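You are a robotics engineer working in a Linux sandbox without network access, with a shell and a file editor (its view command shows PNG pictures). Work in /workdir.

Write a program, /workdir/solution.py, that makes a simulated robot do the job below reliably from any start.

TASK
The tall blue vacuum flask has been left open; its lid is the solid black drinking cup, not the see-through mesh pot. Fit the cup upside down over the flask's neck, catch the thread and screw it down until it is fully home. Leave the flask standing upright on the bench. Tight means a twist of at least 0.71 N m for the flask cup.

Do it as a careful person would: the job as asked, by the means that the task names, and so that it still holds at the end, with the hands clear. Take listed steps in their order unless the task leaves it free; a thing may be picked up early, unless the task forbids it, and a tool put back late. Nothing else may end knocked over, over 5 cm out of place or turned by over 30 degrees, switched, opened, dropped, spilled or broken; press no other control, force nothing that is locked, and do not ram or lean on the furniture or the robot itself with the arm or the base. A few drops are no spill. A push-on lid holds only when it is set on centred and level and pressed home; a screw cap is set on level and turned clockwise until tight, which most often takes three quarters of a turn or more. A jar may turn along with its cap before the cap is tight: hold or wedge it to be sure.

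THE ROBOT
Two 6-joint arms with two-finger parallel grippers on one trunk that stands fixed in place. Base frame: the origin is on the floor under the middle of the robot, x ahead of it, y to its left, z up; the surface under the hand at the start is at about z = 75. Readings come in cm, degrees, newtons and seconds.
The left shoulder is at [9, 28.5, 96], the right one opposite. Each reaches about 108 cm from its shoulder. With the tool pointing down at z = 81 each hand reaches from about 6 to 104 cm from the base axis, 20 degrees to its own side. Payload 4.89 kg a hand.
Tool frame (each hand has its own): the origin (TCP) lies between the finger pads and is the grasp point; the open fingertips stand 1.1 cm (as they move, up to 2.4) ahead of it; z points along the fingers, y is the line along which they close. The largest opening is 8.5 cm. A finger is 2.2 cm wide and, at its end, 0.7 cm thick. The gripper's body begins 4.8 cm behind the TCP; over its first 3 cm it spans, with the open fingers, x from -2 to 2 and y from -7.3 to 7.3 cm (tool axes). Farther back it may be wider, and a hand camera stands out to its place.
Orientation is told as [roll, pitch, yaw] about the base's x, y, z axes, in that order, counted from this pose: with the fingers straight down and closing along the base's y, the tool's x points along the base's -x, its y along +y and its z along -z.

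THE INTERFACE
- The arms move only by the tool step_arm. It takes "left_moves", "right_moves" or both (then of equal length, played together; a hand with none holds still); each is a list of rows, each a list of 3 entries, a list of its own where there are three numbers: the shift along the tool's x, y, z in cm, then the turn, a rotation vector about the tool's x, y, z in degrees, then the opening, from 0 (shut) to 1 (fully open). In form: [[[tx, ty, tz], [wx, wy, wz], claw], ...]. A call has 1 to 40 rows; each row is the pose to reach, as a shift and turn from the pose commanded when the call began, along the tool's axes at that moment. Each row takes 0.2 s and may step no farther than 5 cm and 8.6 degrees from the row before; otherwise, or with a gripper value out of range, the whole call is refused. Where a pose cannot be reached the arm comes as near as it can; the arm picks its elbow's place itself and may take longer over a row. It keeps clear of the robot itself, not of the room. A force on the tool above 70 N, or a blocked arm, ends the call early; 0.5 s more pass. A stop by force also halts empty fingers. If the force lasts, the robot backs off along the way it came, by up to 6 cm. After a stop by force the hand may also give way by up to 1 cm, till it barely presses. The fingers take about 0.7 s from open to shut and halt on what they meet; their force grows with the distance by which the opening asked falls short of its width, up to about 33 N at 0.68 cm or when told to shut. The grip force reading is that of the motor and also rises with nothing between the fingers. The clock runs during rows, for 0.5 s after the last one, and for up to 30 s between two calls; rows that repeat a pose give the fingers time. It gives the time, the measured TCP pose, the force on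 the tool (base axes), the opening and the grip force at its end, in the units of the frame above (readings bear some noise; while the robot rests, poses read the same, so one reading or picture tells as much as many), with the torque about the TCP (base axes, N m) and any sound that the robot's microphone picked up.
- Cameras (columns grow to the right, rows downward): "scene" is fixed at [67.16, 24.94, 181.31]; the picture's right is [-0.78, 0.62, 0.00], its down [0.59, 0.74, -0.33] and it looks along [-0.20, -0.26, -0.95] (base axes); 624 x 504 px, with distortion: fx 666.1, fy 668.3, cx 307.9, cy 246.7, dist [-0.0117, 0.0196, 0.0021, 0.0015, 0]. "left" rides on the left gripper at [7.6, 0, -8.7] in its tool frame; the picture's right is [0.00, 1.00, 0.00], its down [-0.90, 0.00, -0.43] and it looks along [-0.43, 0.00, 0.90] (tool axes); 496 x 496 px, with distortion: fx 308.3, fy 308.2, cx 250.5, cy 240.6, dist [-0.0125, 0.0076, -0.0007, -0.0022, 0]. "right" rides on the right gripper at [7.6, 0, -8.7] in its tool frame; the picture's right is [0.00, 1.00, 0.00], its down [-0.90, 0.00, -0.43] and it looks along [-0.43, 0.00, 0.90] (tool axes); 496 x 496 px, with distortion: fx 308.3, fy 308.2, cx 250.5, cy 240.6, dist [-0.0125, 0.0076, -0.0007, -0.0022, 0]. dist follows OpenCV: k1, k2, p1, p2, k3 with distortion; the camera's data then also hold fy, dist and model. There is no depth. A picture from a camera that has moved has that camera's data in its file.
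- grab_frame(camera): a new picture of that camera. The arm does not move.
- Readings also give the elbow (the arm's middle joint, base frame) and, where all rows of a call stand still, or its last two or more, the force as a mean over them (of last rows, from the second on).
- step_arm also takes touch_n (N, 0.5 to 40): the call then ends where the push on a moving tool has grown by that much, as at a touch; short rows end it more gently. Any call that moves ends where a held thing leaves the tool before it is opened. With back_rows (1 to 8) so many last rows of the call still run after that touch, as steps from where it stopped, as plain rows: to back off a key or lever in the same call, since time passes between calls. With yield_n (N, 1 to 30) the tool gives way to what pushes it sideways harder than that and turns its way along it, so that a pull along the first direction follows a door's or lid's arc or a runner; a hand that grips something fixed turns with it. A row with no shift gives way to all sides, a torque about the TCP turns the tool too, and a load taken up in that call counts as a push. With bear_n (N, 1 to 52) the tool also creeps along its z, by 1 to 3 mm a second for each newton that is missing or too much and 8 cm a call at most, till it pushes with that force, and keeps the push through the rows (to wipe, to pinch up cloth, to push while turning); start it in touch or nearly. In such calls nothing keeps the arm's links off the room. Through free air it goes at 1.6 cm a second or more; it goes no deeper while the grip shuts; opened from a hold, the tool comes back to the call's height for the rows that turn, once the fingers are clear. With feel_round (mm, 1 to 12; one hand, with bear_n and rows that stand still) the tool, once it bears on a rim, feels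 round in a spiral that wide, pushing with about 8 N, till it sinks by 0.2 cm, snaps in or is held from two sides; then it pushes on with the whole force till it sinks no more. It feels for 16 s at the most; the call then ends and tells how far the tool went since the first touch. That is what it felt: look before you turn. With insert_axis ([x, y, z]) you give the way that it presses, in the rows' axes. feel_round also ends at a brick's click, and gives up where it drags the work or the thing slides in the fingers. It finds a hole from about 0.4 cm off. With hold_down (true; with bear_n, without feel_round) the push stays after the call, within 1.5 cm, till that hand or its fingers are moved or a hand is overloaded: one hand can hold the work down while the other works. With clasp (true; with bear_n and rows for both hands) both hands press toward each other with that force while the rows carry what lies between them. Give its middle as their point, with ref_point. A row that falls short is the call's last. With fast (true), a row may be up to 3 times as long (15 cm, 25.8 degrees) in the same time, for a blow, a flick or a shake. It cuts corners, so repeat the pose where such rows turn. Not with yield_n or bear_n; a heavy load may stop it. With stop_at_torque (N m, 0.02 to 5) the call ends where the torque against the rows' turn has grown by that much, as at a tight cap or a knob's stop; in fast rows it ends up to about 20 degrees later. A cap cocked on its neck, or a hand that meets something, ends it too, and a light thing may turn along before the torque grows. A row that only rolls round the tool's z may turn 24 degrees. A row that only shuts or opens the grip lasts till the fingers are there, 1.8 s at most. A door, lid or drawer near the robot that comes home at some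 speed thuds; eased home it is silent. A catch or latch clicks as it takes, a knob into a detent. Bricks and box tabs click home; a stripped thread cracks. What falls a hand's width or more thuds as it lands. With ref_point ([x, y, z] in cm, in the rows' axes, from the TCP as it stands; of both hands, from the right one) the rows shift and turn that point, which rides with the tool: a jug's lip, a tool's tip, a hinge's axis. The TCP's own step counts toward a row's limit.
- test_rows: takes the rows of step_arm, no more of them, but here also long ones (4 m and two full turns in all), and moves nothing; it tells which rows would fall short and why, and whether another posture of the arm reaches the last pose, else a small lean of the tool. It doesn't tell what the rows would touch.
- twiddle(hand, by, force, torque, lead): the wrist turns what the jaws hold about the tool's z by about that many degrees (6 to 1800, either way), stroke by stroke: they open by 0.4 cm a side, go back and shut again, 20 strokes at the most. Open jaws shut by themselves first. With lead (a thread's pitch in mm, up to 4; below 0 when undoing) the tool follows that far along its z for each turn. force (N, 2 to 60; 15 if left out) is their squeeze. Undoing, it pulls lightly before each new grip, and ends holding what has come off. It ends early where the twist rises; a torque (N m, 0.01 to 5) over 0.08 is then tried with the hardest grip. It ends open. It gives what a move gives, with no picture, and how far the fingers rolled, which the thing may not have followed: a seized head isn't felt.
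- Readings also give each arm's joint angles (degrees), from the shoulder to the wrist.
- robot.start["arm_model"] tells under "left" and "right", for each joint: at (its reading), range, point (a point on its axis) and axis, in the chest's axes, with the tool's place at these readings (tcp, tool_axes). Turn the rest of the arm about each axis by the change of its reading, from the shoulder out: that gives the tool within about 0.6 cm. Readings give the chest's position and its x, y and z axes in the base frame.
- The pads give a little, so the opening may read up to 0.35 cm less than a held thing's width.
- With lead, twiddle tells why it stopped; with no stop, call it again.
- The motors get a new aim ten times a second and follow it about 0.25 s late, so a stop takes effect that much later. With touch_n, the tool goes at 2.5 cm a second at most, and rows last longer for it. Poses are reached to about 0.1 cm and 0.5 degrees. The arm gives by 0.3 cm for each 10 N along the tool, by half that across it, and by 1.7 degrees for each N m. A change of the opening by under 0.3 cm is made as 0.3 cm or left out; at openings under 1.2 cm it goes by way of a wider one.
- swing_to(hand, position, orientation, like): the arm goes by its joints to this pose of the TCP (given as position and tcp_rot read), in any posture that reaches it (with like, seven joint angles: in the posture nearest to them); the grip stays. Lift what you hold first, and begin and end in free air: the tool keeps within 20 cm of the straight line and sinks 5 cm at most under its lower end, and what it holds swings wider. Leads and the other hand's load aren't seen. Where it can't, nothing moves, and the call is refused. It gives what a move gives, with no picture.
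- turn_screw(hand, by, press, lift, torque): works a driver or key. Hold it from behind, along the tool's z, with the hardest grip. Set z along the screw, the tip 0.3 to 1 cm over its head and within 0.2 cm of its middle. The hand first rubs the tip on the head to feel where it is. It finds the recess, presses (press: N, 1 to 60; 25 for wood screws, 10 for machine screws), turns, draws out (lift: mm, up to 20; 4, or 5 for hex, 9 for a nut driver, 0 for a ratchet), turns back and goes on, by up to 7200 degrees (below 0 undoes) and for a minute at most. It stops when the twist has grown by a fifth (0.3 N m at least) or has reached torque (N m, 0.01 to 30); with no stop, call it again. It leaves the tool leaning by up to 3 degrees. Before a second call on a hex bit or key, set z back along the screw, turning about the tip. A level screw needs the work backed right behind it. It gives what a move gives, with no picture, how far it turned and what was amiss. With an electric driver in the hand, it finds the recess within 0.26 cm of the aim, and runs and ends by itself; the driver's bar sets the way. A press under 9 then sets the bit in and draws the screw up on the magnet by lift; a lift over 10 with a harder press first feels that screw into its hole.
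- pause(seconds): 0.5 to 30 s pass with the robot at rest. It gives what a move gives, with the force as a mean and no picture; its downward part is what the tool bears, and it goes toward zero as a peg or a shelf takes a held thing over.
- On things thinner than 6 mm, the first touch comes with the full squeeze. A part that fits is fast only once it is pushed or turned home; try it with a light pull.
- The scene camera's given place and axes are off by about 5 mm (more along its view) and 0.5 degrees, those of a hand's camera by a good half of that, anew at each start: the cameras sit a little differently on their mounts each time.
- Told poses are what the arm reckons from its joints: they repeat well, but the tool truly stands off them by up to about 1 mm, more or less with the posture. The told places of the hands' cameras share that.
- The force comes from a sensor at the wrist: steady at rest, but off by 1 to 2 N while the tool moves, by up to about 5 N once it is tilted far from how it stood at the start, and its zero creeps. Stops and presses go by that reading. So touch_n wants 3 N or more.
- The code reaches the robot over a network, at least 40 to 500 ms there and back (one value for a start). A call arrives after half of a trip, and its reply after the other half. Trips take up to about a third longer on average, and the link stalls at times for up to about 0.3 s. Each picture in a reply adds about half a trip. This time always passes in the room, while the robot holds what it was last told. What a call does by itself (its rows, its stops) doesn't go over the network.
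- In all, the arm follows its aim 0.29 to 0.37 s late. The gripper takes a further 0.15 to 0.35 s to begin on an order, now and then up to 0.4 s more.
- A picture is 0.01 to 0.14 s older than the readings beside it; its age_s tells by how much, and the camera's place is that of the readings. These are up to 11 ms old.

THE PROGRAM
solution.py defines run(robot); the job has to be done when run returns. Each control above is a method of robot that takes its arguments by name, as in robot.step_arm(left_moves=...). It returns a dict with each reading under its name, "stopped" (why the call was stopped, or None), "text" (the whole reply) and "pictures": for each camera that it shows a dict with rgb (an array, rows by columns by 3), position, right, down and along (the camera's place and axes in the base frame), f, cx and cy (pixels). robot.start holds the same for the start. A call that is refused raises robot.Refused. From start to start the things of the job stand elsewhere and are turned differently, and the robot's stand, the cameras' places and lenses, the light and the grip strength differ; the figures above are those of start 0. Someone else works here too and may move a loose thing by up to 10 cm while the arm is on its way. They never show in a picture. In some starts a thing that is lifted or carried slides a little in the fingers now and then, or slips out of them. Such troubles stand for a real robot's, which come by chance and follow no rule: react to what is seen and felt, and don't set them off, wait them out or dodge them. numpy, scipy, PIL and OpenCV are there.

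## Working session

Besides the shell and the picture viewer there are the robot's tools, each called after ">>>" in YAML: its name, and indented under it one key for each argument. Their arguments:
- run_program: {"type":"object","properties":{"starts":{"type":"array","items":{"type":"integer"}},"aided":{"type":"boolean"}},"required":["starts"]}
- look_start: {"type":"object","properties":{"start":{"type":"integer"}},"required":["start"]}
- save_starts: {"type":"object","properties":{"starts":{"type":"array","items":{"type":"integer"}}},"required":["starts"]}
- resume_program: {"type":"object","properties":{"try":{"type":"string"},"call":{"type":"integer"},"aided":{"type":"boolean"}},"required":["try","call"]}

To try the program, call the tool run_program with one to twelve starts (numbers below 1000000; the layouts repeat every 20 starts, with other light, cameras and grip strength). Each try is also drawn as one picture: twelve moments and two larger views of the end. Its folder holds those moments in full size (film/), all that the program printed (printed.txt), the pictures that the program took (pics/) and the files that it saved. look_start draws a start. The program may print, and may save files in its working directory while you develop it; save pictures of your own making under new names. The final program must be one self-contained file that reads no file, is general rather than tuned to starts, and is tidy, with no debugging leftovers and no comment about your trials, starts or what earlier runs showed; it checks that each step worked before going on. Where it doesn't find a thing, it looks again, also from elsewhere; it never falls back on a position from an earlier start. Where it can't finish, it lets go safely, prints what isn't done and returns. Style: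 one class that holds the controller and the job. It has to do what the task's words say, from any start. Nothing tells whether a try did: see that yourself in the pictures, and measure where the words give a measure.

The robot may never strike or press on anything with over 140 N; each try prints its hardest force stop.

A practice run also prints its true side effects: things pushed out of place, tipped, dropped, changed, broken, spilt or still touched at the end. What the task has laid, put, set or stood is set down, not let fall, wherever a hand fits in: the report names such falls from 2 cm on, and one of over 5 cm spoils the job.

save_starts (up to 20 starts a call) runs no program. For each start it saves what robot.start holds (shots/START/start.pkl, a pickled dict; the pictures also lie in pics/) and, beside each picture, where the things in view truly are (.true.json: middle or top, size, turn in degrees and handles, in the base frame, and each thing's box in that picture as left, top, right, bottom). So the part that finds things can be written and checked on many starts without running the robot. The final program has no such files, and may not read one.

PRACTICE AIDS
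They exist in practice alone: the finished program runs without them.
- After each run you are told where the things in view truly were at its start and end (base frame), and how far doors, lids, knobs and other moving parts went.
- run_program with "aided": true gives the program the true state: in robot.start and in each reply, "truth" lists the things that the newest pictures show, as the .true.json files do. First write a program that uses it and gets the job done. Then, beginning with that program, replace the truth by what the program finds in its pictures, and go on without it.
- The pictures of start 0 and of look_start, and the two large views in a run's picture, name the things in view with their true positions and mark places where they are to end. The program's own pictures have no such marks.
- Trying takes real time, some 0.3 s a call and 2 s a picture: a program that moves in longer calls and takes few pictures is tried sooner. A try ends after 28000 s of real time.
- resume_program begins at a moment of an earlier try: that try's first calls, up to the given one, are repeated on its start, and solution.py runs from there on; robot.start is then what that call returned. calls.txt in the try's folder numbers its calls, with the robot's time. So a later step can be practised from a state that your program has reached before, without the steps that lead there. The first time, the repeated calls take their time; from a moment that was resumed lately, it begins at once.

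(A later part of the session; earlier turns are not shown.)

View /workdir/dev/m2.png

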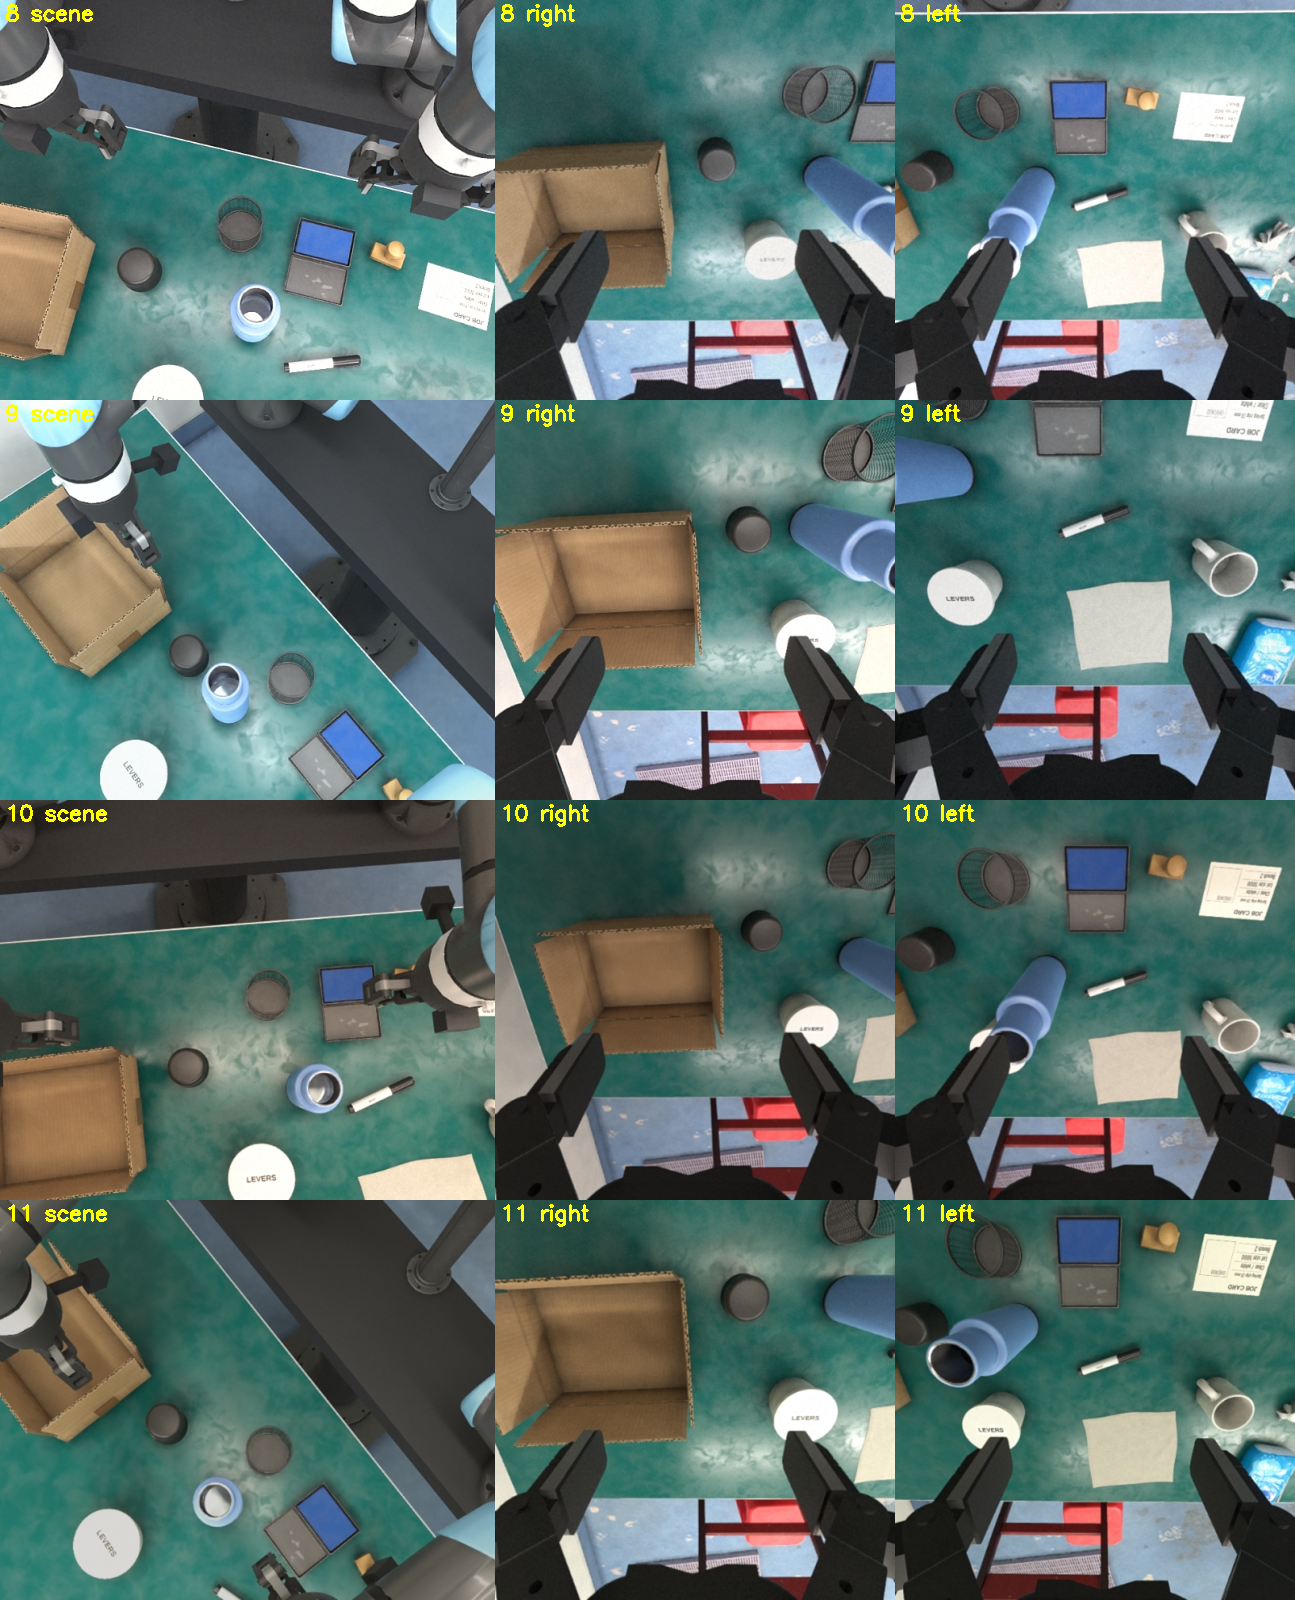

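```bash
cd /workdir; cat > dev/lib.py <<'E'
import numpy as np, pickle
from scipy.spatial.transform import Rotation as Rot
R0=np.diag([-1.,1.,-1.])
def rz(a): return Rot.from_euler('z',a,degrees=True).as_matrix()
def orient(azim,lean):
    """tool z leans from straight down toward azimuth; the camera is on the far side from the lean (below)."""
    return rz(azim)@Rot.from_euler('y',-lean,degrees=True).as_matrix()@R0
class B:
    def __init__(s,robot):
        s.r=robot; s.last=robot.start; s.claw={'left':1.,'right':1.}; s.n=0
    def pose(s,h):
        return np.array(s.last[h+'_position'],float), Rot.from_euler('xyz',s.last[h+'_tcp_rot'],degrees=True).as_matrix()@R0
    def rows(s,h,p,R,step=4.,turn=8.,claw=None):
        p0,Ra=s.pose(h)
        if R is None:R=Ra
        d=Ra.T@(np.array(p,float)-p0); w=np.degrees(Rot.from_matrix(Ra.T@R).as_rotvec())
        n=max(1,int(np.ceil(max(np.linalg.norm(d)/step,np.linalg.norm(w)/turn))))
        if claw is not None: s.claw[h]=claw
        return [[(d*k/n).tolist(),(w*k/n).tolist(),s.claw[h]] for k in range(1,n+1)]
    def step(s,**k):
        s.last=s.r.step_arm(**k); 
        if s.last['stopped']: print('STOP',s.last['stopped'])
        return s.last
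    def move(s,h,p,R=None,step=4.,turn=8.,claw=None,**k):
        return s.step(**{h+'_moves':s.rows(h,p,R,step,turn,claw)},**k)
    def show(s,h,tag=''):
        L=s.last
        print(tag,h,'t',L['time_s'],L[h+'_position'],L[h+'_tcp_rot'],'F',L[h+'_force'],'T',L[h+'_ft_torque'],'w',L[h+'_gripper_width'],L[h+'_finger_force'],'q',L[h+'_joint angles'])
    def snap(s,c,name):
        r=s.r.grab_frame(camera=c)
        pickle.dump(r,open(f'{name}.pkl','wb'))
        return r
    def true(s,name,rep=None):
        for t in (rep or s.r.start)['truth']:
            if t['name']==name: return t
E
cat dev/lib.py > solution.py; cat >> solution.py <<'E'
def run(robot):
    b=B(robot)
    print(type(robot.start['truth']), robot.start['truth'] if isinstance(robot.start['truth'],dict) else '')
    f=np.array(b.true('vacuum flask')['centre']); c=np.array(b.true('flask cup')['centre'])
    r=b.move('right',[c[0],c[1],95],orient(0,0)); print(r['text']); print(r.keys(), r['pictures'].keys())
    g=b.snap('right','cup_top'); print(g['text'], g.keys(), g['pictures'].keys())
    b.move('right',[c[0]-8,c[1],92],orient(0,0))
    b.move('right',[c[0]-10,c[1],90],orient(0,30)); b.snap('right','cup_side')
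    b.move('right',[c[0]-8,c[1],112],orient(0,0))
    b.move('right',[f[0],f[1],108],orient(0,0)); b.snap('right','neck_top')
    b.move('right',[f[0]-5,f[1]-25,115],orient(0,0))
    u=np.array([np.cos(np.radians(-45)),np.sin(np.radians(-45)),0])
    b.move('left',f-u*18+[0,0,22],orient(-45,60)); b.show('left')
    b.move('left',f-u*14+[0,0,12],orient(-45,60)); b.show('left'); b.snap('left','flask_side')
    b.move('left',f-u*9+[0,0,4],orient(-45,60)); b.show('left'); b.snap('left','flask_side2')
    b.move('right',[f[0]-22,f[1]-8,102],orient(50,65)); b.show('right'); b.snap('right','grip_side')
    b.snap('scene','scene')
E
```

```text
(no output)
```

>>> run_program:
  starts: [0]
  aided: true

```text
start 0: the program ran to its end; ended at 28 s after 17 calls; force stops 0; side effects: none; picture: runs/002_start0/film.png
truly, at the start (base frame, cm): vacuum flask middle [65.0, 14.8, 87.6], turned 16.0 degrees; packing carton back flap middle [57.5, -30.6, 86.8], turned to 4.0 degrees (shut -90.0, open 60.0); packing carton right flap middle [67.3, -16.4, 86.3], turned to 5.0 degrees (shut -90.0, open 60.0); packing carton front flap middle [78.7, -29.4, 86.7], turned to 6.0 degrees (shut -90.0, open 60.0); rubber stamp middle [46.0, 37.0, 78.9], turned -100.0 degrees; flask cup middle [60.0, -7.0, 78.3], turned 90.0 degrees; packing carton left flap middle [68.7, -43.8, 86.3], turned to 7.0 degrees (shut -90.0, open 60.0)
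truly, at the end (base frame, cm): vacuum flask middle [65.0, 14.8, 87.6], turned 16.0 degrees; ink pad middle [50.0, 25.0, 75.8], turned -90.0 degrees; marker pen middle [68.0, 29.0, 75.9], turned 110.0 degrees; pen pot middle [48.0, 9.0, 79.9], turned 90.0 degrees; rubber stamp middle [46.0, 37.0, 78.9], turned -100.0 degrees; white tub lid middle [80.0, 5.0, 82.9], turned 90.0 degrees; white parts tub middle [80.0, 5.0, 79.0], turned 90.0 degrees; flask cup middle [60.0, -7.0, 78.3], turned 90.0 degrees; job card middle [50.0, 51.0, 75.0], turned -94.0 degrees; mug middle [74.0, 51.0, 79.7], turned -130.0 degrees; packing carton right flap middle [67.3, -16.4, 86.3], turned to 5.0 degrees (shut -90.0, open 60.0); wiping cloth middle [91.8, 35.2, 75.1], its own corners [[104.3, 25.4, 75.1], [101.8, 47.0, 75.1], [80.0, 44.6, 75.1], [82.4, 23.0, 75.1]], 100% lying open; packing carton back flap middle [57.5, -30.6, 86.8], turned to 4.0 degrees (shut -90.0, open 60.0)
truly, parts that move: packing carton back flap turns from -90 (shut) to 60 (open) degrees: 4 at the start, 4 to 4 on the way, 4 at the end; packing carton right flap turns from -90 (shut) to 60 (open) degrees: 5 at the start, 5 to 5 on the way, 5 at the end; packing carton front flap turns from -90 (shut) to 60 (open) degrees: 6 at the start, 6 to 6 on the way, 6 at the end; packing carton left flap turns from -90 (shut) to 60 (open) degrees: 7 at the start, 7 to 7 on the way, 7 at the end
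<class 'list'> 
time_s: 2.5
left_position: [56.0, 39.51, 120.88]
left_tcp_rot: [0.0, 0.0, 0.0]
left_force: [0.2, 0.2, 0.2]
left_ft_torque: [-0.03, 0.02, 0.0]
left_gripper_width: 8.53
left_finger_force: 0.2
left_joint angles: [-12.7, -0.6, 0.0, 80.9, 80.3, 90.0, -12.7]
left_elbow: [5.68, 41.21, 138.51]
right_position: [59.99, -6.97, 95.05]
right_tcp_rot: [-0.1, 0.1, 0.0]
right_force: [-0.2, 0.0, 0.7]
right_ft_torque: [0.0, -0.04, 0.01]
right_gripper_width: 8.53
right_finger_force: 0.0
right_joint angles: [21.0, 23.7, 0.0, 89.9, 113.4, 90.1, 21.0]
right_elbow: [21.71, -35.19, 134.9]
right joints allow a turn about the tool's z of: [150.0, -190.0]
chest position: [0.0, 0.0, 96.0]
chest axes: [[1.0, 0.0001, 0.0], [-0.0001, 1.0, -0.0001], [0.0, 0.0001, 1.0]]
dict_keys(['stopped', 'text', 'time_s', 'left_position', 'left_tcp_rot', 'left_force', 'left_ft_torque', 'left_gripper_width', 'left_finger_force', 'left_joint angles', 'left_elbow', 'right_position', 'right_tcp_rot', 'right_force', 'right_ft_torque', 'right_gripper_width', 'right_finger_force', 'right_joint angles', 'right_elbow', "right joints allow a turn about the tool's z of", 'chest position', 'chest axes', 'truth', 'pictures']) dict_keys([])
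taken dict_keys(['stopped', 'text', 'taken', 'truth', 'pictures']) dict_keys(['right'])
 left t 18.3 [52.2, 27.56, 109.6] [0.1, -60.0, -44.9] F [-1.2, -1.1, 0.2] T [0.07, -0.03, 0.3] w 8.53 0.1 q [-26.0, -20.0, 0.0, 139.3, 149.0, 35.1, -55.1]
 left t 20.0 [55.12, 24.65, 99.61] [0.0, -60.0, -44.9] F [-1.6, 0.0, 0.8] T [0.06, -0.03, 0.24] w 8.53 0.1 q [-18.7, 3.1, 0.0, 143.8, 184.5, 39.2, -45.2]
 left t 22.2 [58.62, 21.15, 91.56] [-0.1, -60.0, -45.3] F [-2.0, -0.4, 0.0] T [0.03, -0.11, 0.31] w 8.53 0.1 q [-11.6, 25.0, 0.0, 139.2, 207.5, 43.4, -37.6]
 right t 26.1 [42.93, 6.77, 102.09] [0.1, -65.1, 49.9] F [0.1, 0.0, -1.0] T [0.13, -0.06, -0.03] w 8.53 0.0 q [34.5, 16.7, 0.0, 132.0, 213.0, 75.9, -6.6]
```

```bash
cd /workdir; ls -R runs | head -60; cat runs/002_start0/calls.txt | cut -c1-200 | head; cat > dev/tile.py <<'E'
import sys,cv2,numpy as np
out=sys.argv[1]; cols=int(sys.argv[2]); h=int(sys.argv[3]); ims=[]
for f in sys.argv[4:]:
    im=cv2.imread(f); im=cv2.resize(im,(int(im.shape[1]*h/im.shape[0]),h),interpolation=cv2.INTER_AREA if h<im.shape[0] else cv2.INTER_CUBIC)
    cv2.putText(im,'/'.join(f.split('/')[-3::2]),(3,14),0,0.45,(0,255,255),1); ims.append(im)
rows=[np.hstack(ims[i:i+cols]) for i in range(0,len(ims),cols)]
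w=max(r.shape[1] for r in rows)
cv2.imwrite(out,np.vstack([np.pad(r,((0,0),(0,w-r.shape[1]),(0,0))) for r in rows]))
E
python3 dev/tile.py dev/t.png 3 496 $(ls runs/002_start0/pics/*.png | grep -v 000_)
```

```text
runs:
002_start0

runs/002_start0:
calls.txt
cup_side.pkl
cup_top.pkl
film
film.png
flask_side.pkl
flask_side2.pkl
grip_side.pkl
neck_top.pkl
pics
printed.txt
scene.pkl
solution.py

runs/002_start0/film:
00_0s.png
01_7s.png
02_7s.png
03_12s.png
04_12s.png
05_18s.png
06_18s.png
07_26s.png
08_26s.png
09_27s.png
10_27s.png
11_28s.png

runs/002_start0/pics:
000_left.json
000_left.png
000_right.json
000_right.png
000_scene.json
000_scene.png
002_right.json
002_right.png
006_right.json
006_right.png
010_right.json
010_right.png
015_left.json
015_left.png
017_left.json
017_left.png
020_right.json
020_right.png
021_scene.json
021_scene.png
1 2.5 s step_arm
2 2.9 s grab_frame
3 4.8 s step_arm
4 6.7 s step_arm
5 7.1 s grab_frame
6 9.6 s step_arm
7 12.1 s step_arm
8 12.6 s grab_frame
9 15.2 s step_arm
10 18.3 s step_arm
```

View /workdir/dev/t.png

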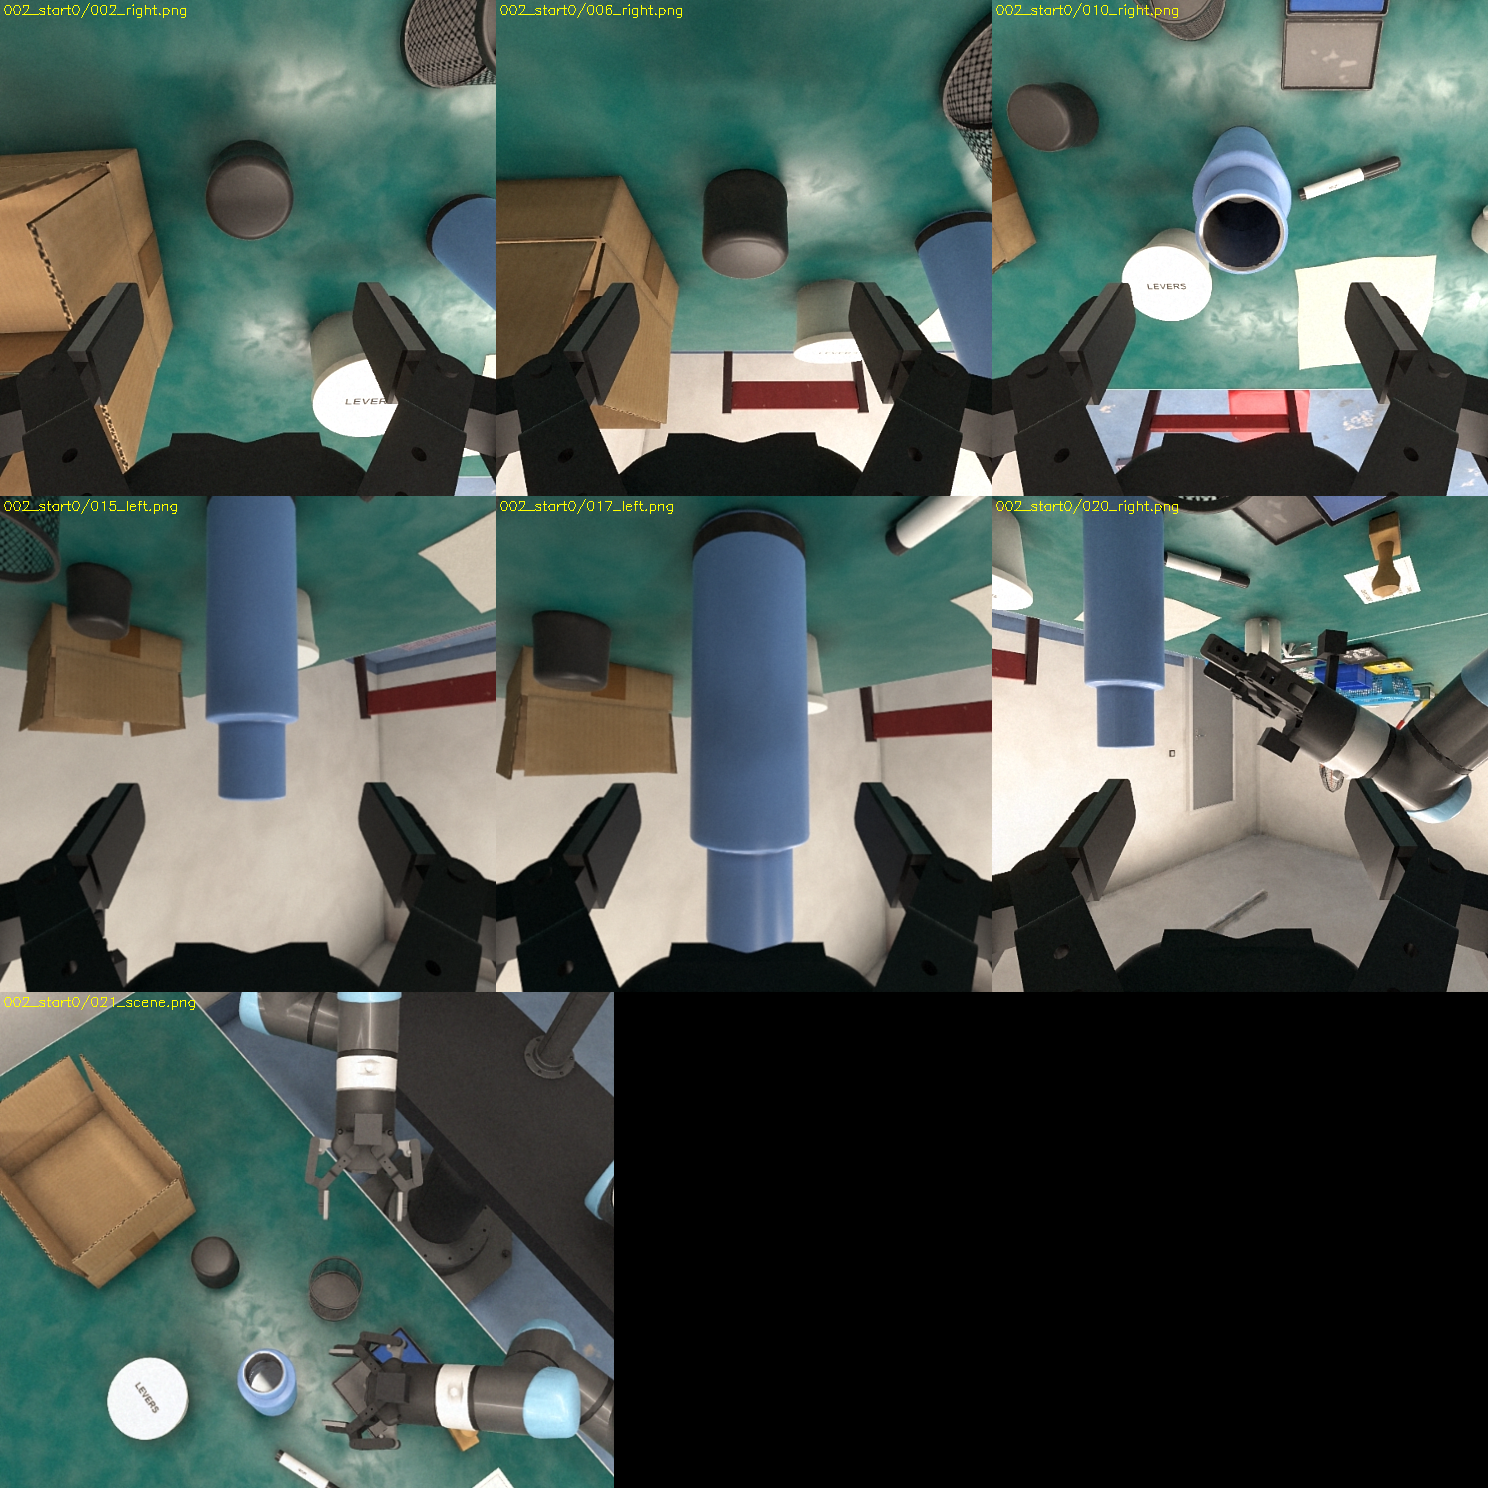

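View /workdir/runs/002_start0/film.png

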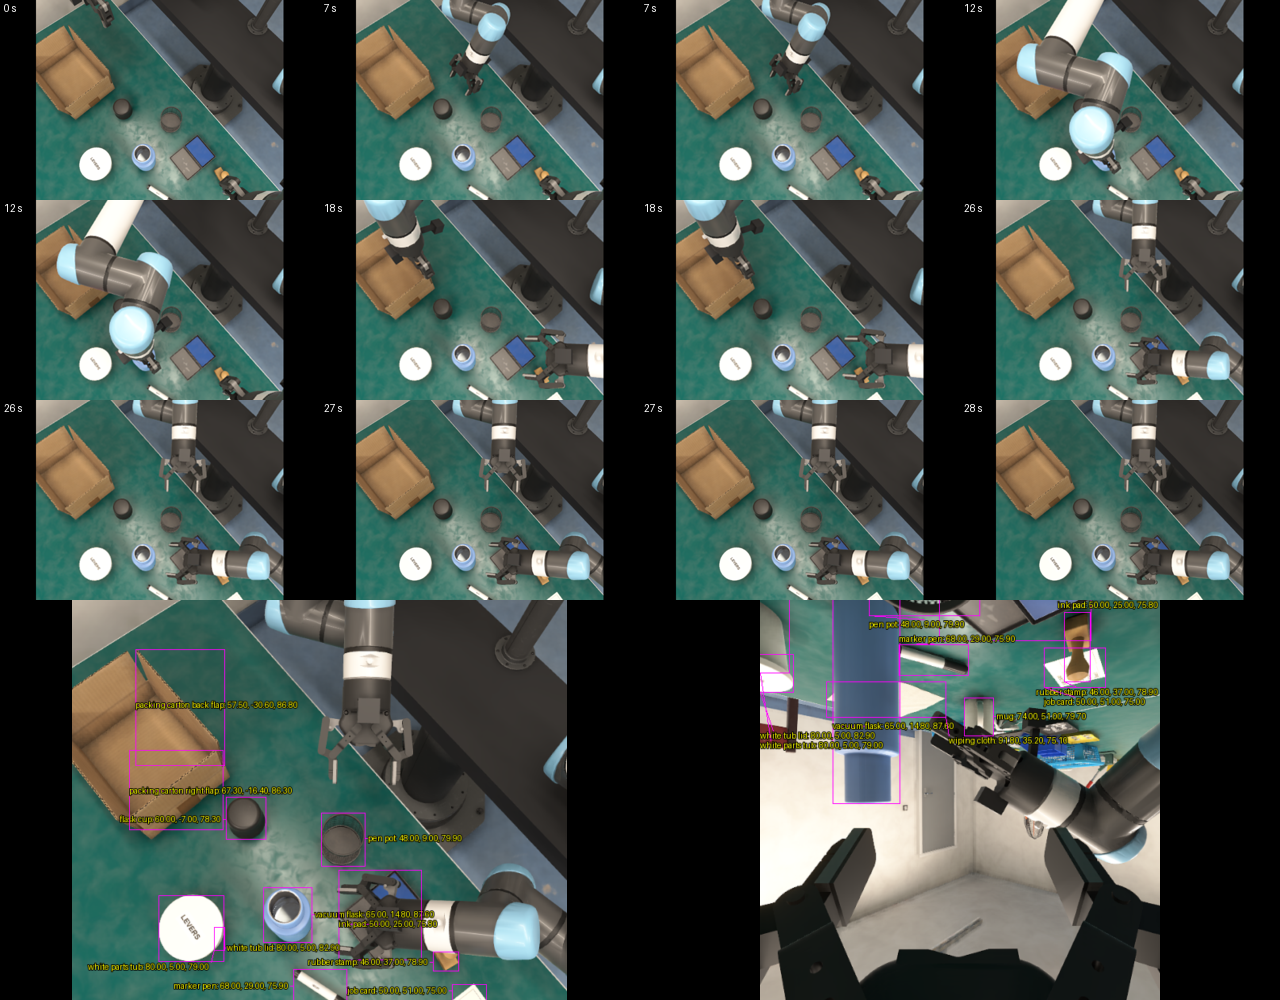

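```bash
cd /workdir; cat > dev/cam.py <<'E'
import numpy as np, cv2, pickle, json
class Cam:
    def __init__(s,p):
        s.rgb=p.get('rgb'); s.pos=np.array(p['position'],float); s.R=np.array([p['right'],p['down'],p['along']],float)
        s.K=np.array([[p['f'],0,p['cx']],[0,p.get('fy',p['f']),p['cy']],[0,0,1.]]); s.d=np.array(p.get('dist',[0]*5),float)
    def proj(s,P):
        q=(np.atleast_2d(P)-s.pos)@s.R.T
        return cv2.projectPoints(q,np.zeros(3),np.zeros(3),s.K,s.d)[0][:,0]
    def rays(s,uv):
        n=cv2.undistortPoints(np.array(uv,float).reshape(-1,1,2),s.K,s.d)[:,0]
        return np.c_[n,np.ones(len(n))]@s.R
def load(f):
    p=json.load(open(f+'.json')); p['rgb']=cv2.imread(f+'.png')[:,:,::-1]; return Cam(p)
def rect(c,o,u,v,ur,vr,res):
    U,V=np.meshgrid(np.arange(*ur,res),np.arange(vr[1],vr[0],-res))
    P=np.array(o)+U[...,None]*u+V[...,None]*v
    m=c.proj(P.reshape(-1,3)).reshape(*U.shape,2).astype(np.float32)
    im=cv2.remap(np.ascontiguousarray(c.rgb[:,:,::-1]),m[...,0],m[...,1],cv2.INTER_CUBIC)
    im=(255*(im/255.)**0.6).astype(np.uint8)
    for a in range(int(np.ceil(ur[0])),int(ur[1])+1):
        x=int((a-ur[0])/res); cv2.line(im,(x,0),(x,8 if a%5 else im.shape[0]),(0,255,255),1)
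        if a%5==0: cv2.putText(im,str(a),(x+2,20),0,.4,(0,0,255))
    for a in range(int(np.ceil(vr[0])),int(vr[1])+1):
        y=int((vr[1]-a)/res); cv2.line(im,(0,y),(8 if a%5 else im.shape[1],y),(0,255,255),1)
        if a%5==0: cv2.putText(im,str(a),(10,y-2),0,.4,(0,0,255))
    return im
E
cat > dev/a.py <<'E'
from cam import *
d='../runs/002_start0/pics/'
z=np.array([0,0,1.])
c=load(d+'015_left'); o=np.array([65,14.8,75]); a=o-c.pos; a[2]=0; a/=np.linalg.norm(a); u=np.cross(a,z); print(c.pos)
i1=rect(c,o,u,z,(-6,6),(-1,27),0.04)
c=load(d+'017_left'); o=np.array([60,-7,75]); a=o-c.pos; a[2]=0; a/=np.linalg.norm(a); u=np.cross(a,z); print(c.pos)
i2=rect(c,o,u,z,(-6,6),(-3,11),0.02)
c=load(d+'020_right'); o=np.array([58.62,21.15,91.56]); u=np.array([1,-1,0])/2**.5
i3=rect(c,o,u,z,(-28,12),(-16,19),0.05)
cv2.imwrite('t.png',np.hstack([i1,i2,i3]))
E
cd dev; python3 a.py
```

```text
[47.08 32.64 97.27]
[50.66 29.21 89.23]
```

View /workdir/dev/t.png

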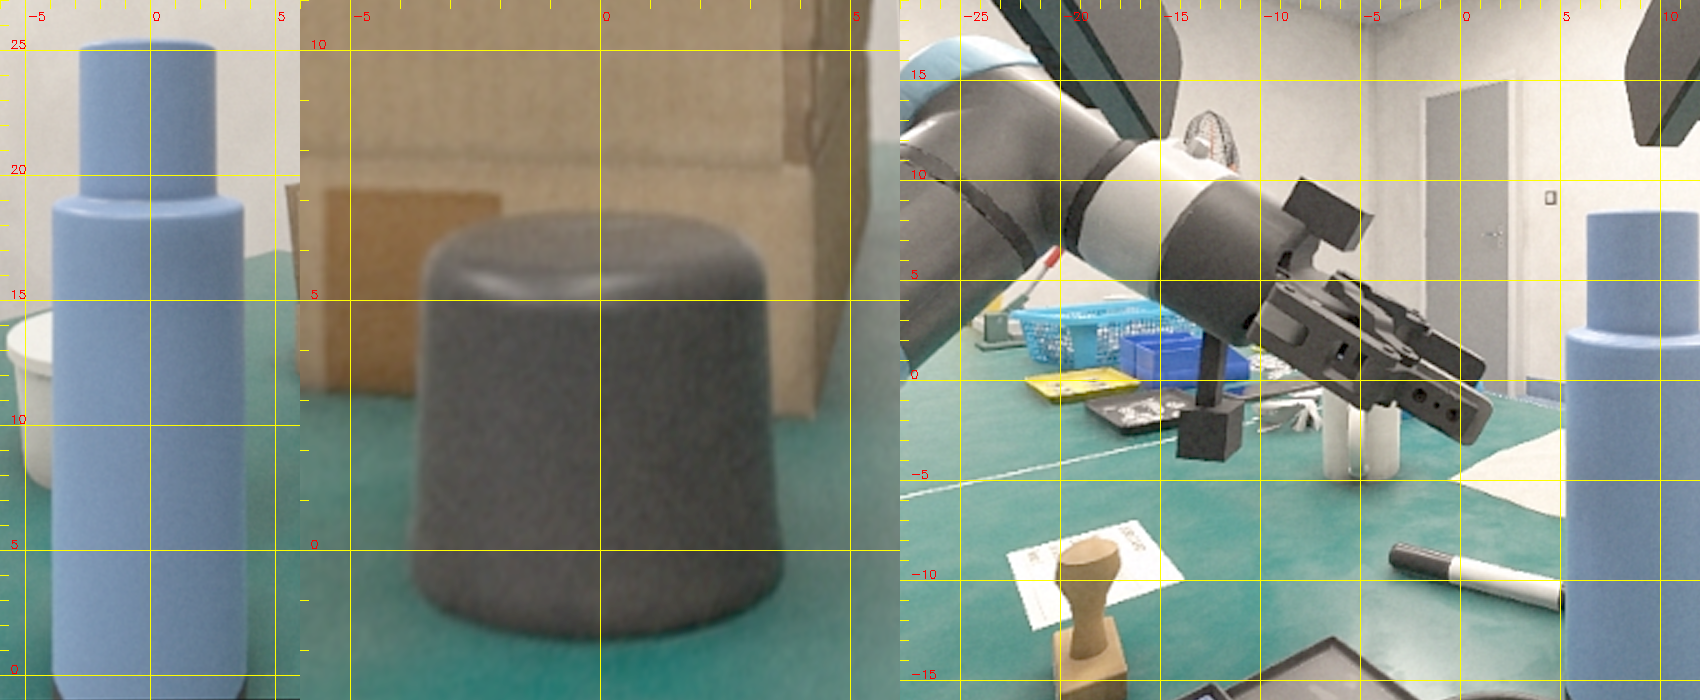

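```bash
cd /workdir; cat dev/lib.py > solution.py; cat >> solution.py <<'E'
def run(robot):
    b=B(robot)
    def tr():
        print('   ',[(t['name'][-5:],t['centre'],t['yaw'],t['tilt'],t['foot_top_z']) for t in b.last['truth'] if 'flask' in t['name']])
    f=np.array(b.true('vacuum flask')['centre']); c=np.array(b.true('flask cup')['centre'])
    az=-100
    u=np.array([np.cos(np.radians(az)),np.sin(np.radians(az)),0])
    g=np.array([f[0],f[1],90.])-0.4*u
    b.move('left',g-u*12+[0,0,25],orient(az,0)); b.show('left')
    b.move('left',g-u*10+[0,0,15],orient(az,80)); b.show('left')
    b.move('left',g-u*8+[0,0,0],orient(az,80),step=3); b.show('left'); b.snap('left','a')
    b.move('left',g,orient(az,80),step=1); b.show('left');
    b.move('left',g,orient(az,80),claw=0); b.show('left'); b.snap('left','a'); b.snap('scene','a');tr()
    b.move('right',[c[0],c[1],95],orient(-15,0)); b.snap('right','a')
    b.move('right',[c[0],c[1],78.8],orient(-15,0),step=2); b.show('right')
    b.move('right',[c[0],c[1],78.8],orient(-15,0),claw=0); b.show('right'); b.snap('right','a'); tr()
    b.move('right',[c[0],c[1],106],orient(-15,0),step=3); b.show('right'); b.snap('right','a'); tr()
    b.move('right',[f[0],f[1],105.5],orient(120,0),step=3); b.show('right'); b.snap('right','a'); tr()
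    b.move('right',[f[0],f[1],97],orient(120,0),step=.5,touch_n=5); b.show('right'); print(b.last['text'][-600:]); b.snap('right','a'); tr()
E
```

```text
(no output)
```

>>> run_program:
  starts: [0]
  aided: true

```text
start 0: the program ran to its end; ended at 39 s after 19 calls; force stops 0; side effects: flask is still touched; flask/cap is still touched; picture: runs/003_start0/film.png
truly, at the start (base frame, cm): vacuum flask middle [65.0, 14.8, 87.6], turned 16.0 degrees; packing carton back flap middle [57.5, -30.6, 86.8], turned to 4.0 degrees (shut -90.0, open 60.0); packing carton right flap middle [67.3, -16.4, 86.3], turned to 5.0 degrees (shut -90.0, open 60.0); packing carton front flap middle [78.7, -29.4, 86.7], turned to 6.0 degrees (shut -90.0, open 60.0); rubber stamp middle [46.0, 37.0, 78.9], turned -100.0 degrees; flask cup middle [60.0, -7.0, 78.3], turned 90.0 degrees; packing carton left flap middle [68.7, -43.8, 86.3], turned to 7.0 degrees (shut -90.0, open 60.0)
truly, at the end (base frame, cm): vacuum flask middle [65.0, 14.8, 87.7], turned 16.0 degrees; flask cup middle [65.0, 14.8, 98.6], turned -135.0 degrees; white tub lid middle [80.0, 5.0, 82.9], turned 90.0 degrees; marker pen middle [68.0, 29.0, 75.9], turned 110.0 degrees; pen pot middle [48.0, 9.0, 79.9], turned 90.0 degrees; white parts tub middle [80.0, 5.0, 79.0], turned 90.0 degrees; ink pad middle [50.0, 25.0, 75.8], turned -90.0 degrees; rubber stamp middle [46.0, 37.0, 78.9], turned -100.0 degrees; packing carton right flap middle [67.3, -16.4, 86.3], turned to 5.0 degrees (shut -90.0, open 60.0); wiping cloth middle [91.8, 35.2, 75.1], its own corners [[104.3, 25.4, 75.1], [101.8, 47.0, 75.1], [80.0, 44.6, 75.1], [82.4, 23.0, 75.1]], 100% lying open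; mug middle [74.0, 51.0, 79.7], turned -130.0 degrees; job card middle [50.0, 51.0, 75.0], turned -94.0 degrees
truly, parts that move: packing carton back flap turns from -90 (shut) to 60 (open) degrees: 4 at the start, 4 to 4 on the way, 4 at the end; packing carton right flap turns from -90 (shut) to 60 (open) degrees: 5 at the start, 5 to 5 on the way, 5 at the end; packing carton front flap turns from -90 (shut) to 60 (open) degrees: 6 at the start, 6 to 6 on the way, 6 at the end; packing carton left flap turns from -90 (shut) to 60 (open) degrees: 7 at the start, 7 to 7 on the way, 7 at the end
04, 0.24] w 8.53 0.1 q [-16.0, 42.4, 0.0, 85.3, 59.0, 27.6, -160.9]
 left t 12.4 [65.09, 15.19, 89.98] [0.8, -79.8, -100.8] F [-0.4, -0.5, -0.6] T [-0.17, 0.0, 0.17] w 8.53 0.0 q [-9.2, 40.0, 0.0, 90.6, 69.3, 21.7, -153.2]
 left t 14.5 [65.06, 15.18, 90.01] [0.3, -80.0, -100.3] F [-0.4, -0.4, -0.2] T [-0.27, -0.21, 0.23] w 7.34 32.4 q [-9.2, 40.0, 0.0, 90.6, 69.0, 21.5, -153.4]
    [('flask', [65.0, 14.8, 87.7], 16.0, 0, [75.0, 100.3]), ('k cup', [60.0, -7.0, 78.3], 90.0, 0, [75.0, 81.6])]
 right t 21.9 [60.03, -6.95, 78.81] [0.1, 0.3, -15.0] F [-0.5, 0.0, 0.8] T [-0.01, -0.07, 0.01] w 8.53 0.1 q [20.9, 36.0, 0.0, 98.3, 134.1, 89.7, 35.8]
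 right t 24.2 [59.95, -7.02, 78.85] [-0.1, -0.1, -15.0] F [-0.6, -0.4, 3.2] T [0.06, 0.02, -0.01] w 7.24 32.7 q [21.0, 35.8, 0.0, 98.6, 134.5, 90.1, 36.0]
    [('flask', [65.0, 14.8, 87.7], 16.0, 0, [75.0, 100.3]), ('k cup', [60.0, -7.0, 78.3], 90.0, 0, [75.0, 81.6])]
 right t 27.9 [59.94, -7.04, 105.95] [0.0, -0.1, -15.0] F [-0.1, 0.1, -0.8] T [-0.01, -0.01, -0.01] w 7.24 32.5 q [21.0, 19.4, 0.0, 79.4, 98.8, 90.1, 36.0]
    [('flask', [65.0, 14.8, 87.7], 16.0, 0, [75.0, 100.3]), ('k cup', [60.0, -7.0, 105.4], 90.0, 0, [102.1, 108.7])]
 right t 33.0 [65.01, 14.84, 105.51] [0.0, 0.0, 119.7] F [-0.4, 0.0, -0.8] T [0.01, -0.05, -0.01] w 7.24 32.6 q [34.5, 48.9, 0.0, 32.6, 81.6, 90.0, -85.2]
    [('flask', [65.0, 14.8, 87.7], 16.0, 0, [75.0, 100.3]), ('k cup', [65.0, 14.8, 104.9], -135.0, 0, [101.6, 108.3])]
STOP stopped in row 16 (right hand): the force on the tool changed by as much as was asked; the commanded pose now lies on the row's line, as far along as the tool got
 right t 37.8 [65.0, 14.78, 99.17] [0.0, -0.1, 120.2] F [-0.2, -0.9, 0.6] T [0.12, 0.02, 0.0] w 7.24 32.3 q [34.5, 48.0, 0.0, 43.5, 91.6, 89.9, -85.7]
.0, 14.78, 99.17]
right_tcp_rot: [0.0, -0.1, 120.2]
right_force: [-0.2, -0.9, 0.6]
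right_ft_torque: [0.12, 0.02, 0.0]
right_gripper_width: 7.24
right_finger_force: 32.3
right_joint angles: [34.5, 48.0, 0.0, 43.5, 91.6, 89.9, -85.7]
right_elbow: [31.71, -23.5, 124.41]
right joints allow a turn about the tool's z of: [260.0, -90.0]
chest position: [0.0, -0.01, 96.0]
chest axes: [[1.0, 0.0, 0.0], [0.0, 1.0, 0.0001], [0.0, -0.0001, 1.0]]
stopped in row 16 (right hand): the force on the tool changed by as much as was asked; the commanded pose now lies on the row's line, as far along as the tool got
    [('flask', [65.0, 14.8, 87.7], 16.0, 0, [75.0, 100.3]), ('k cup', [65.0, 14.8, 98.6], -135.0, 0, [95.3, 101.9])]
```

```bash
cd /workdir; tail -3 runs/003_start0/calls.txt; cat dev/lib.py > solution.py; cat >> solution.py <<'E'
def run(robot):
    b=B(robot); b.claw={'left':0.,'right':0.}
    def tr():
        L=b.last
        print('t',L['time_s'],L['right_position'],L['right_tcp_rot'],'F',L['right_force'],'T',L['right_ft_torque'],'LT',L['left_ft_torque'][2],[(t['centre'],t['yaw'],t['tilt']) for t in b.last['truth'] if 'flask' in t['name']], [l for l in L['text'].split('\n') if ':' not in l or 'sound' in l])
    b.step(right_moves=[[[0,0,0],[0,0,0],0]]*5,bear_n=10); tr()
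    for s in range(5):
        for k in range(8):
            b.step(right_moves=[[[0,0,0],[0,0,10*i],0] for i in range(1,4)],bear_n=8,stop_at_torque=0.5); tr()
            if b.last['stopped']: return
        b.step(right_moves=[[[0,0,0],[0,0,0],1]]); tr()
        b.step(right_moves=[[[0,0,0],[0,0,-20*i],1] for i in range(1,13)]); tr()
        b.step(right_moves=[[[0,0,0],[0,0,0],0]]); tr()
E
```

```text
17 33.5 s grab_frame
18 37.8 s step_arm
19 38.3 s grab_frame
```

>>> resume_program:
  try: "003_start0"
  call: 19
  aided: true

```text
start 0: the program ran to its end; ended at 69 s after 16 calls; force stops 0; side effects: flask is still touched; flask/cap is still touched; picture: runs/004_start0/film.png
truly, at the start (base frame, cm): vacuum flask middle [65.0, 14.8, 87.6], turned 16.0 degrees; packing carton back flap middle [57.5, -30.6, 86.8], turned to 4.0 degrees (shut -90.0, open 60.0); packing carton right flap middle [67.3, -16.4, 86.3], turned to 5.0 degrees (shut -90.0, open 60.0); packing carton front flap middle [78.7, -29.4, 86.7], turned to 6.0 degrees (shut -90.0, open 60.0); rubber stamp middle [46.0, 37.0, 78.9], turned -100.0 degrees; flask cup middle [60.0, -7.0, 78.3], turned 90.0 degrees; packing carton left flap middle [68.7, -43.8, 86.3], turned to 7.0 degrees (shut -90.0, open 60.0)
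truly, at the end (base frame, cm): vacuum flask middle [65.0, 14.7, 87.7], turned 17.0 degrees; flask cup middle [65.0, 14.8, 98.2], turned -122.0 degrees; white tub lid middle [80.0, 5.0, 82.9], turned 90.0 degrees; marker pen middle [68.0, 29.0, 75.9], turned 110.0 degrees; pen pot middle [48.0, 9.0, 79.9], turned 90.0 degrees; white parts tub middle [80.0, 5.0, 79.0], turned 90.0 degrees; ink pad middle [50.0, 25.0, 75.8], turned -90.0 degrees; rubber stamp middle [46.0, 37.0, 78.9], turned -100.0 degrees; packing carton right flap middle [67.3, -16.4, 86.3], turned to 5.0 degrees (shut -90.0, open 60.0); wiping cloth middle [91.8, 35.2, 75.1], its own corners [[104.3, 25.4, 75.1], [101.8, 47.0, 75.1], [80.0, 44.6, 75.1], [82.4, 23.0, 75.1]], 100% lying open; mug middle [74.0, 51.0, 79.7], turned -130.0 degrees; job card middle [50.0, 51.0, 75.0], turned -94.0 degrees
truly, parts that move: packing carton back flap turns from -90 (shut) to 60 (open) degrees: 4 at the start, 4 to 4 on the way, 4 at the end; packing carton right flap turns from -90 (shut) to 60 (open) degrees: 5 at the start, 5 to 5 on the way, 5 at the end; packing carton front flap turns from -90 (shut) to 60 (open) degrees: 6 at the start, 6 to 6 on the way, 6 at the end; packing carton left flap turns from -90 (shut) to 60 (open) degrees: 7 at the start, 7 to 7 on the way, 7 at the end
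.9] T [-0.05, 0.11, 0.07] LT 0.2 [([65.0, 14.8, 87.7], 16.0, 0), ([65.0, 14.8, 98.6], -165.0, 0)] []
t 43.9 [64.97, 14.78, 99.07] [-0.1, -0.1, 60.6] F [-1.5, -1.6, 7.1] T [0.04, 0.0, 0.07] LT 0.26 [([65.0, 14.8, 87.6], 16.0, 0), ([65.0, 14.8, 98.5], 165.0, 0)] []
t 45.6 [64.99, 14.82, 99.04] [-0.1, 0.0, 30.5] F [-1.8, -2.0, 5.9] T [-0.06, 0.07, 0.07] LT 0.21 [([65.0, 14.8, 87.7], 16.0, 0), ([65.0, 14.8, 98.5], 135.0, 0)] []
t 47.3 [64.99, 14.8, 99.02] [-0.1, -0.2, 0.6] F [-1.0, -1.8, 6.8] T [0.08, 0.07, 0.07] LT 0.21 [([65.0, 14.8, 87.7], 16.0, 0), ([65.0, 14.8, 98.5], 105.0, 0)] []
t 49.0 [64.98, 14.8, 98.98] [-0.1, -0.2, -29.4] F [-0.9, -1.3, 6.0] T [0.0, 0.03, 0.06] LT 0.23 [([65.0, 14.8, 87.6], 16.0, 0), ([65.0, 14.8, 98.4], 75.0, 0)] []
t 50.8 [64.98, 14.8, 98.94] [0.0, -0.2, -59.6] F [-0.4, 0.0, 5.6] T [-0.1, 0.01, 0.07] LT 0.25 [([65.0, 14.8, 87.6], 16.0, 0), ([65.0, 14.8, 98.4], 45.0, 0)] []
t 52.5 [64.99, 14.8, 98.91] [0.0, -0.2, -89.5] F [-0.3, 0.0, 6.8] T [-0.06, 0.08, 0.07] LT 0.14 [([65.0, 14.8, 87.6], 16.0, 0), ([65.0, 14.8, 98.4], 15.0, 0)] []
t 54.2 [64.99, 14.82, 98.89] [0.0, -0.2, -119.4] F [0.1, 0.0, 7.3] T [-0.08, 0.11, 0.06] LT 0.19 [([65.0, 14.8, 87.6], 16.0, 0), ([65.0, 14.8, 98.3], -15.0, 0)] []
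t 56.2 [64.98, 14.82, 98.89] [0.0, -0.2, -119.5] F [0.1, 0.4, 0.2] T [-0.07, 0.01, -0.01] LT 0.25 [([65.0, 14.8, 87.6], 16.0, 0), ([65.0, 14.8, 98.3], -15.0, 0)] []
t 59.7 [65.0, 14.82, 98.51] [0.0, -0.1, 120.3] F [-0.5, 0.0, -0.2] T [0.0, -0.07, 0.0] LT 0.25 [([65.0, 14.8, 87.6], 16.0, 0), ([65.0, 14.8, 98.3], -15.0, 0)] []
t 62.2 [64.98, 14.83, 98.53] [0.1, 0.0, 120.4] F [-0.5, -0.5, 0.3] T [0.07, -0.09, -0.01] LT 0.27 [([65.0, 14.8, 87.6], 16.0, 0), ([65.0, 14.8, 98.3], -15.0, 0)] []
t 63.9 [64.98, 14.83, 98.5] [0.0, 0.0, 90.3] F [-0.3, -0.3, 7.6] T [-0.15, 0.07, 0.07] LT 0.26 [([65.0, 14.8, 87.6], 16.0, 0), ([65.0, 14.8, 98.3], -45.0, 0)] []
t 65.6 [64.99, 14.83, 98.46] [0.0, -0.1, 60.4] F [-0.4, 0.0, 7.1] T [-0.1, 0.03, 0.06] LT 0.16 [([65.0, 14.8, 87.6], 16.0, 0), ([65.0, 14.8, 98.3], -75.0, 0)] []
t 67.3 [65.0, 14.79, 98.43] [0.0, -0.1, 30.4] F [-0.7, -0.6, 7.8] T [-0.12, 0.06, 0.07] LT 0.24 [([65.0, 14.8, 87.6], 16.0, 0), ([65.0, 14.8, 98.2], -105.0, 0)] []
STOP stopped in row 3 (right hand): the torque grew by the amount asked; the commanded pose is now the measured one
t 68.9 [64.96, 14.78, 98.43] [-0.3, -0.3, 12.3] F [0.8, 0.7, 0.6] T [-0.22, 0.05, -1.04] LT 1.38 [([65.0, 14.7, 87.7], 17.0, 0), ([65.0, 14.8, 98.2], -123.0, 0)] []
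```

```bash
cd /workdir; python3 dev/tile.py dev/t.png 3 420 $(ls runs/003_start0/pics/*.png | grep -v 000_)
```

```text
(no output)
```

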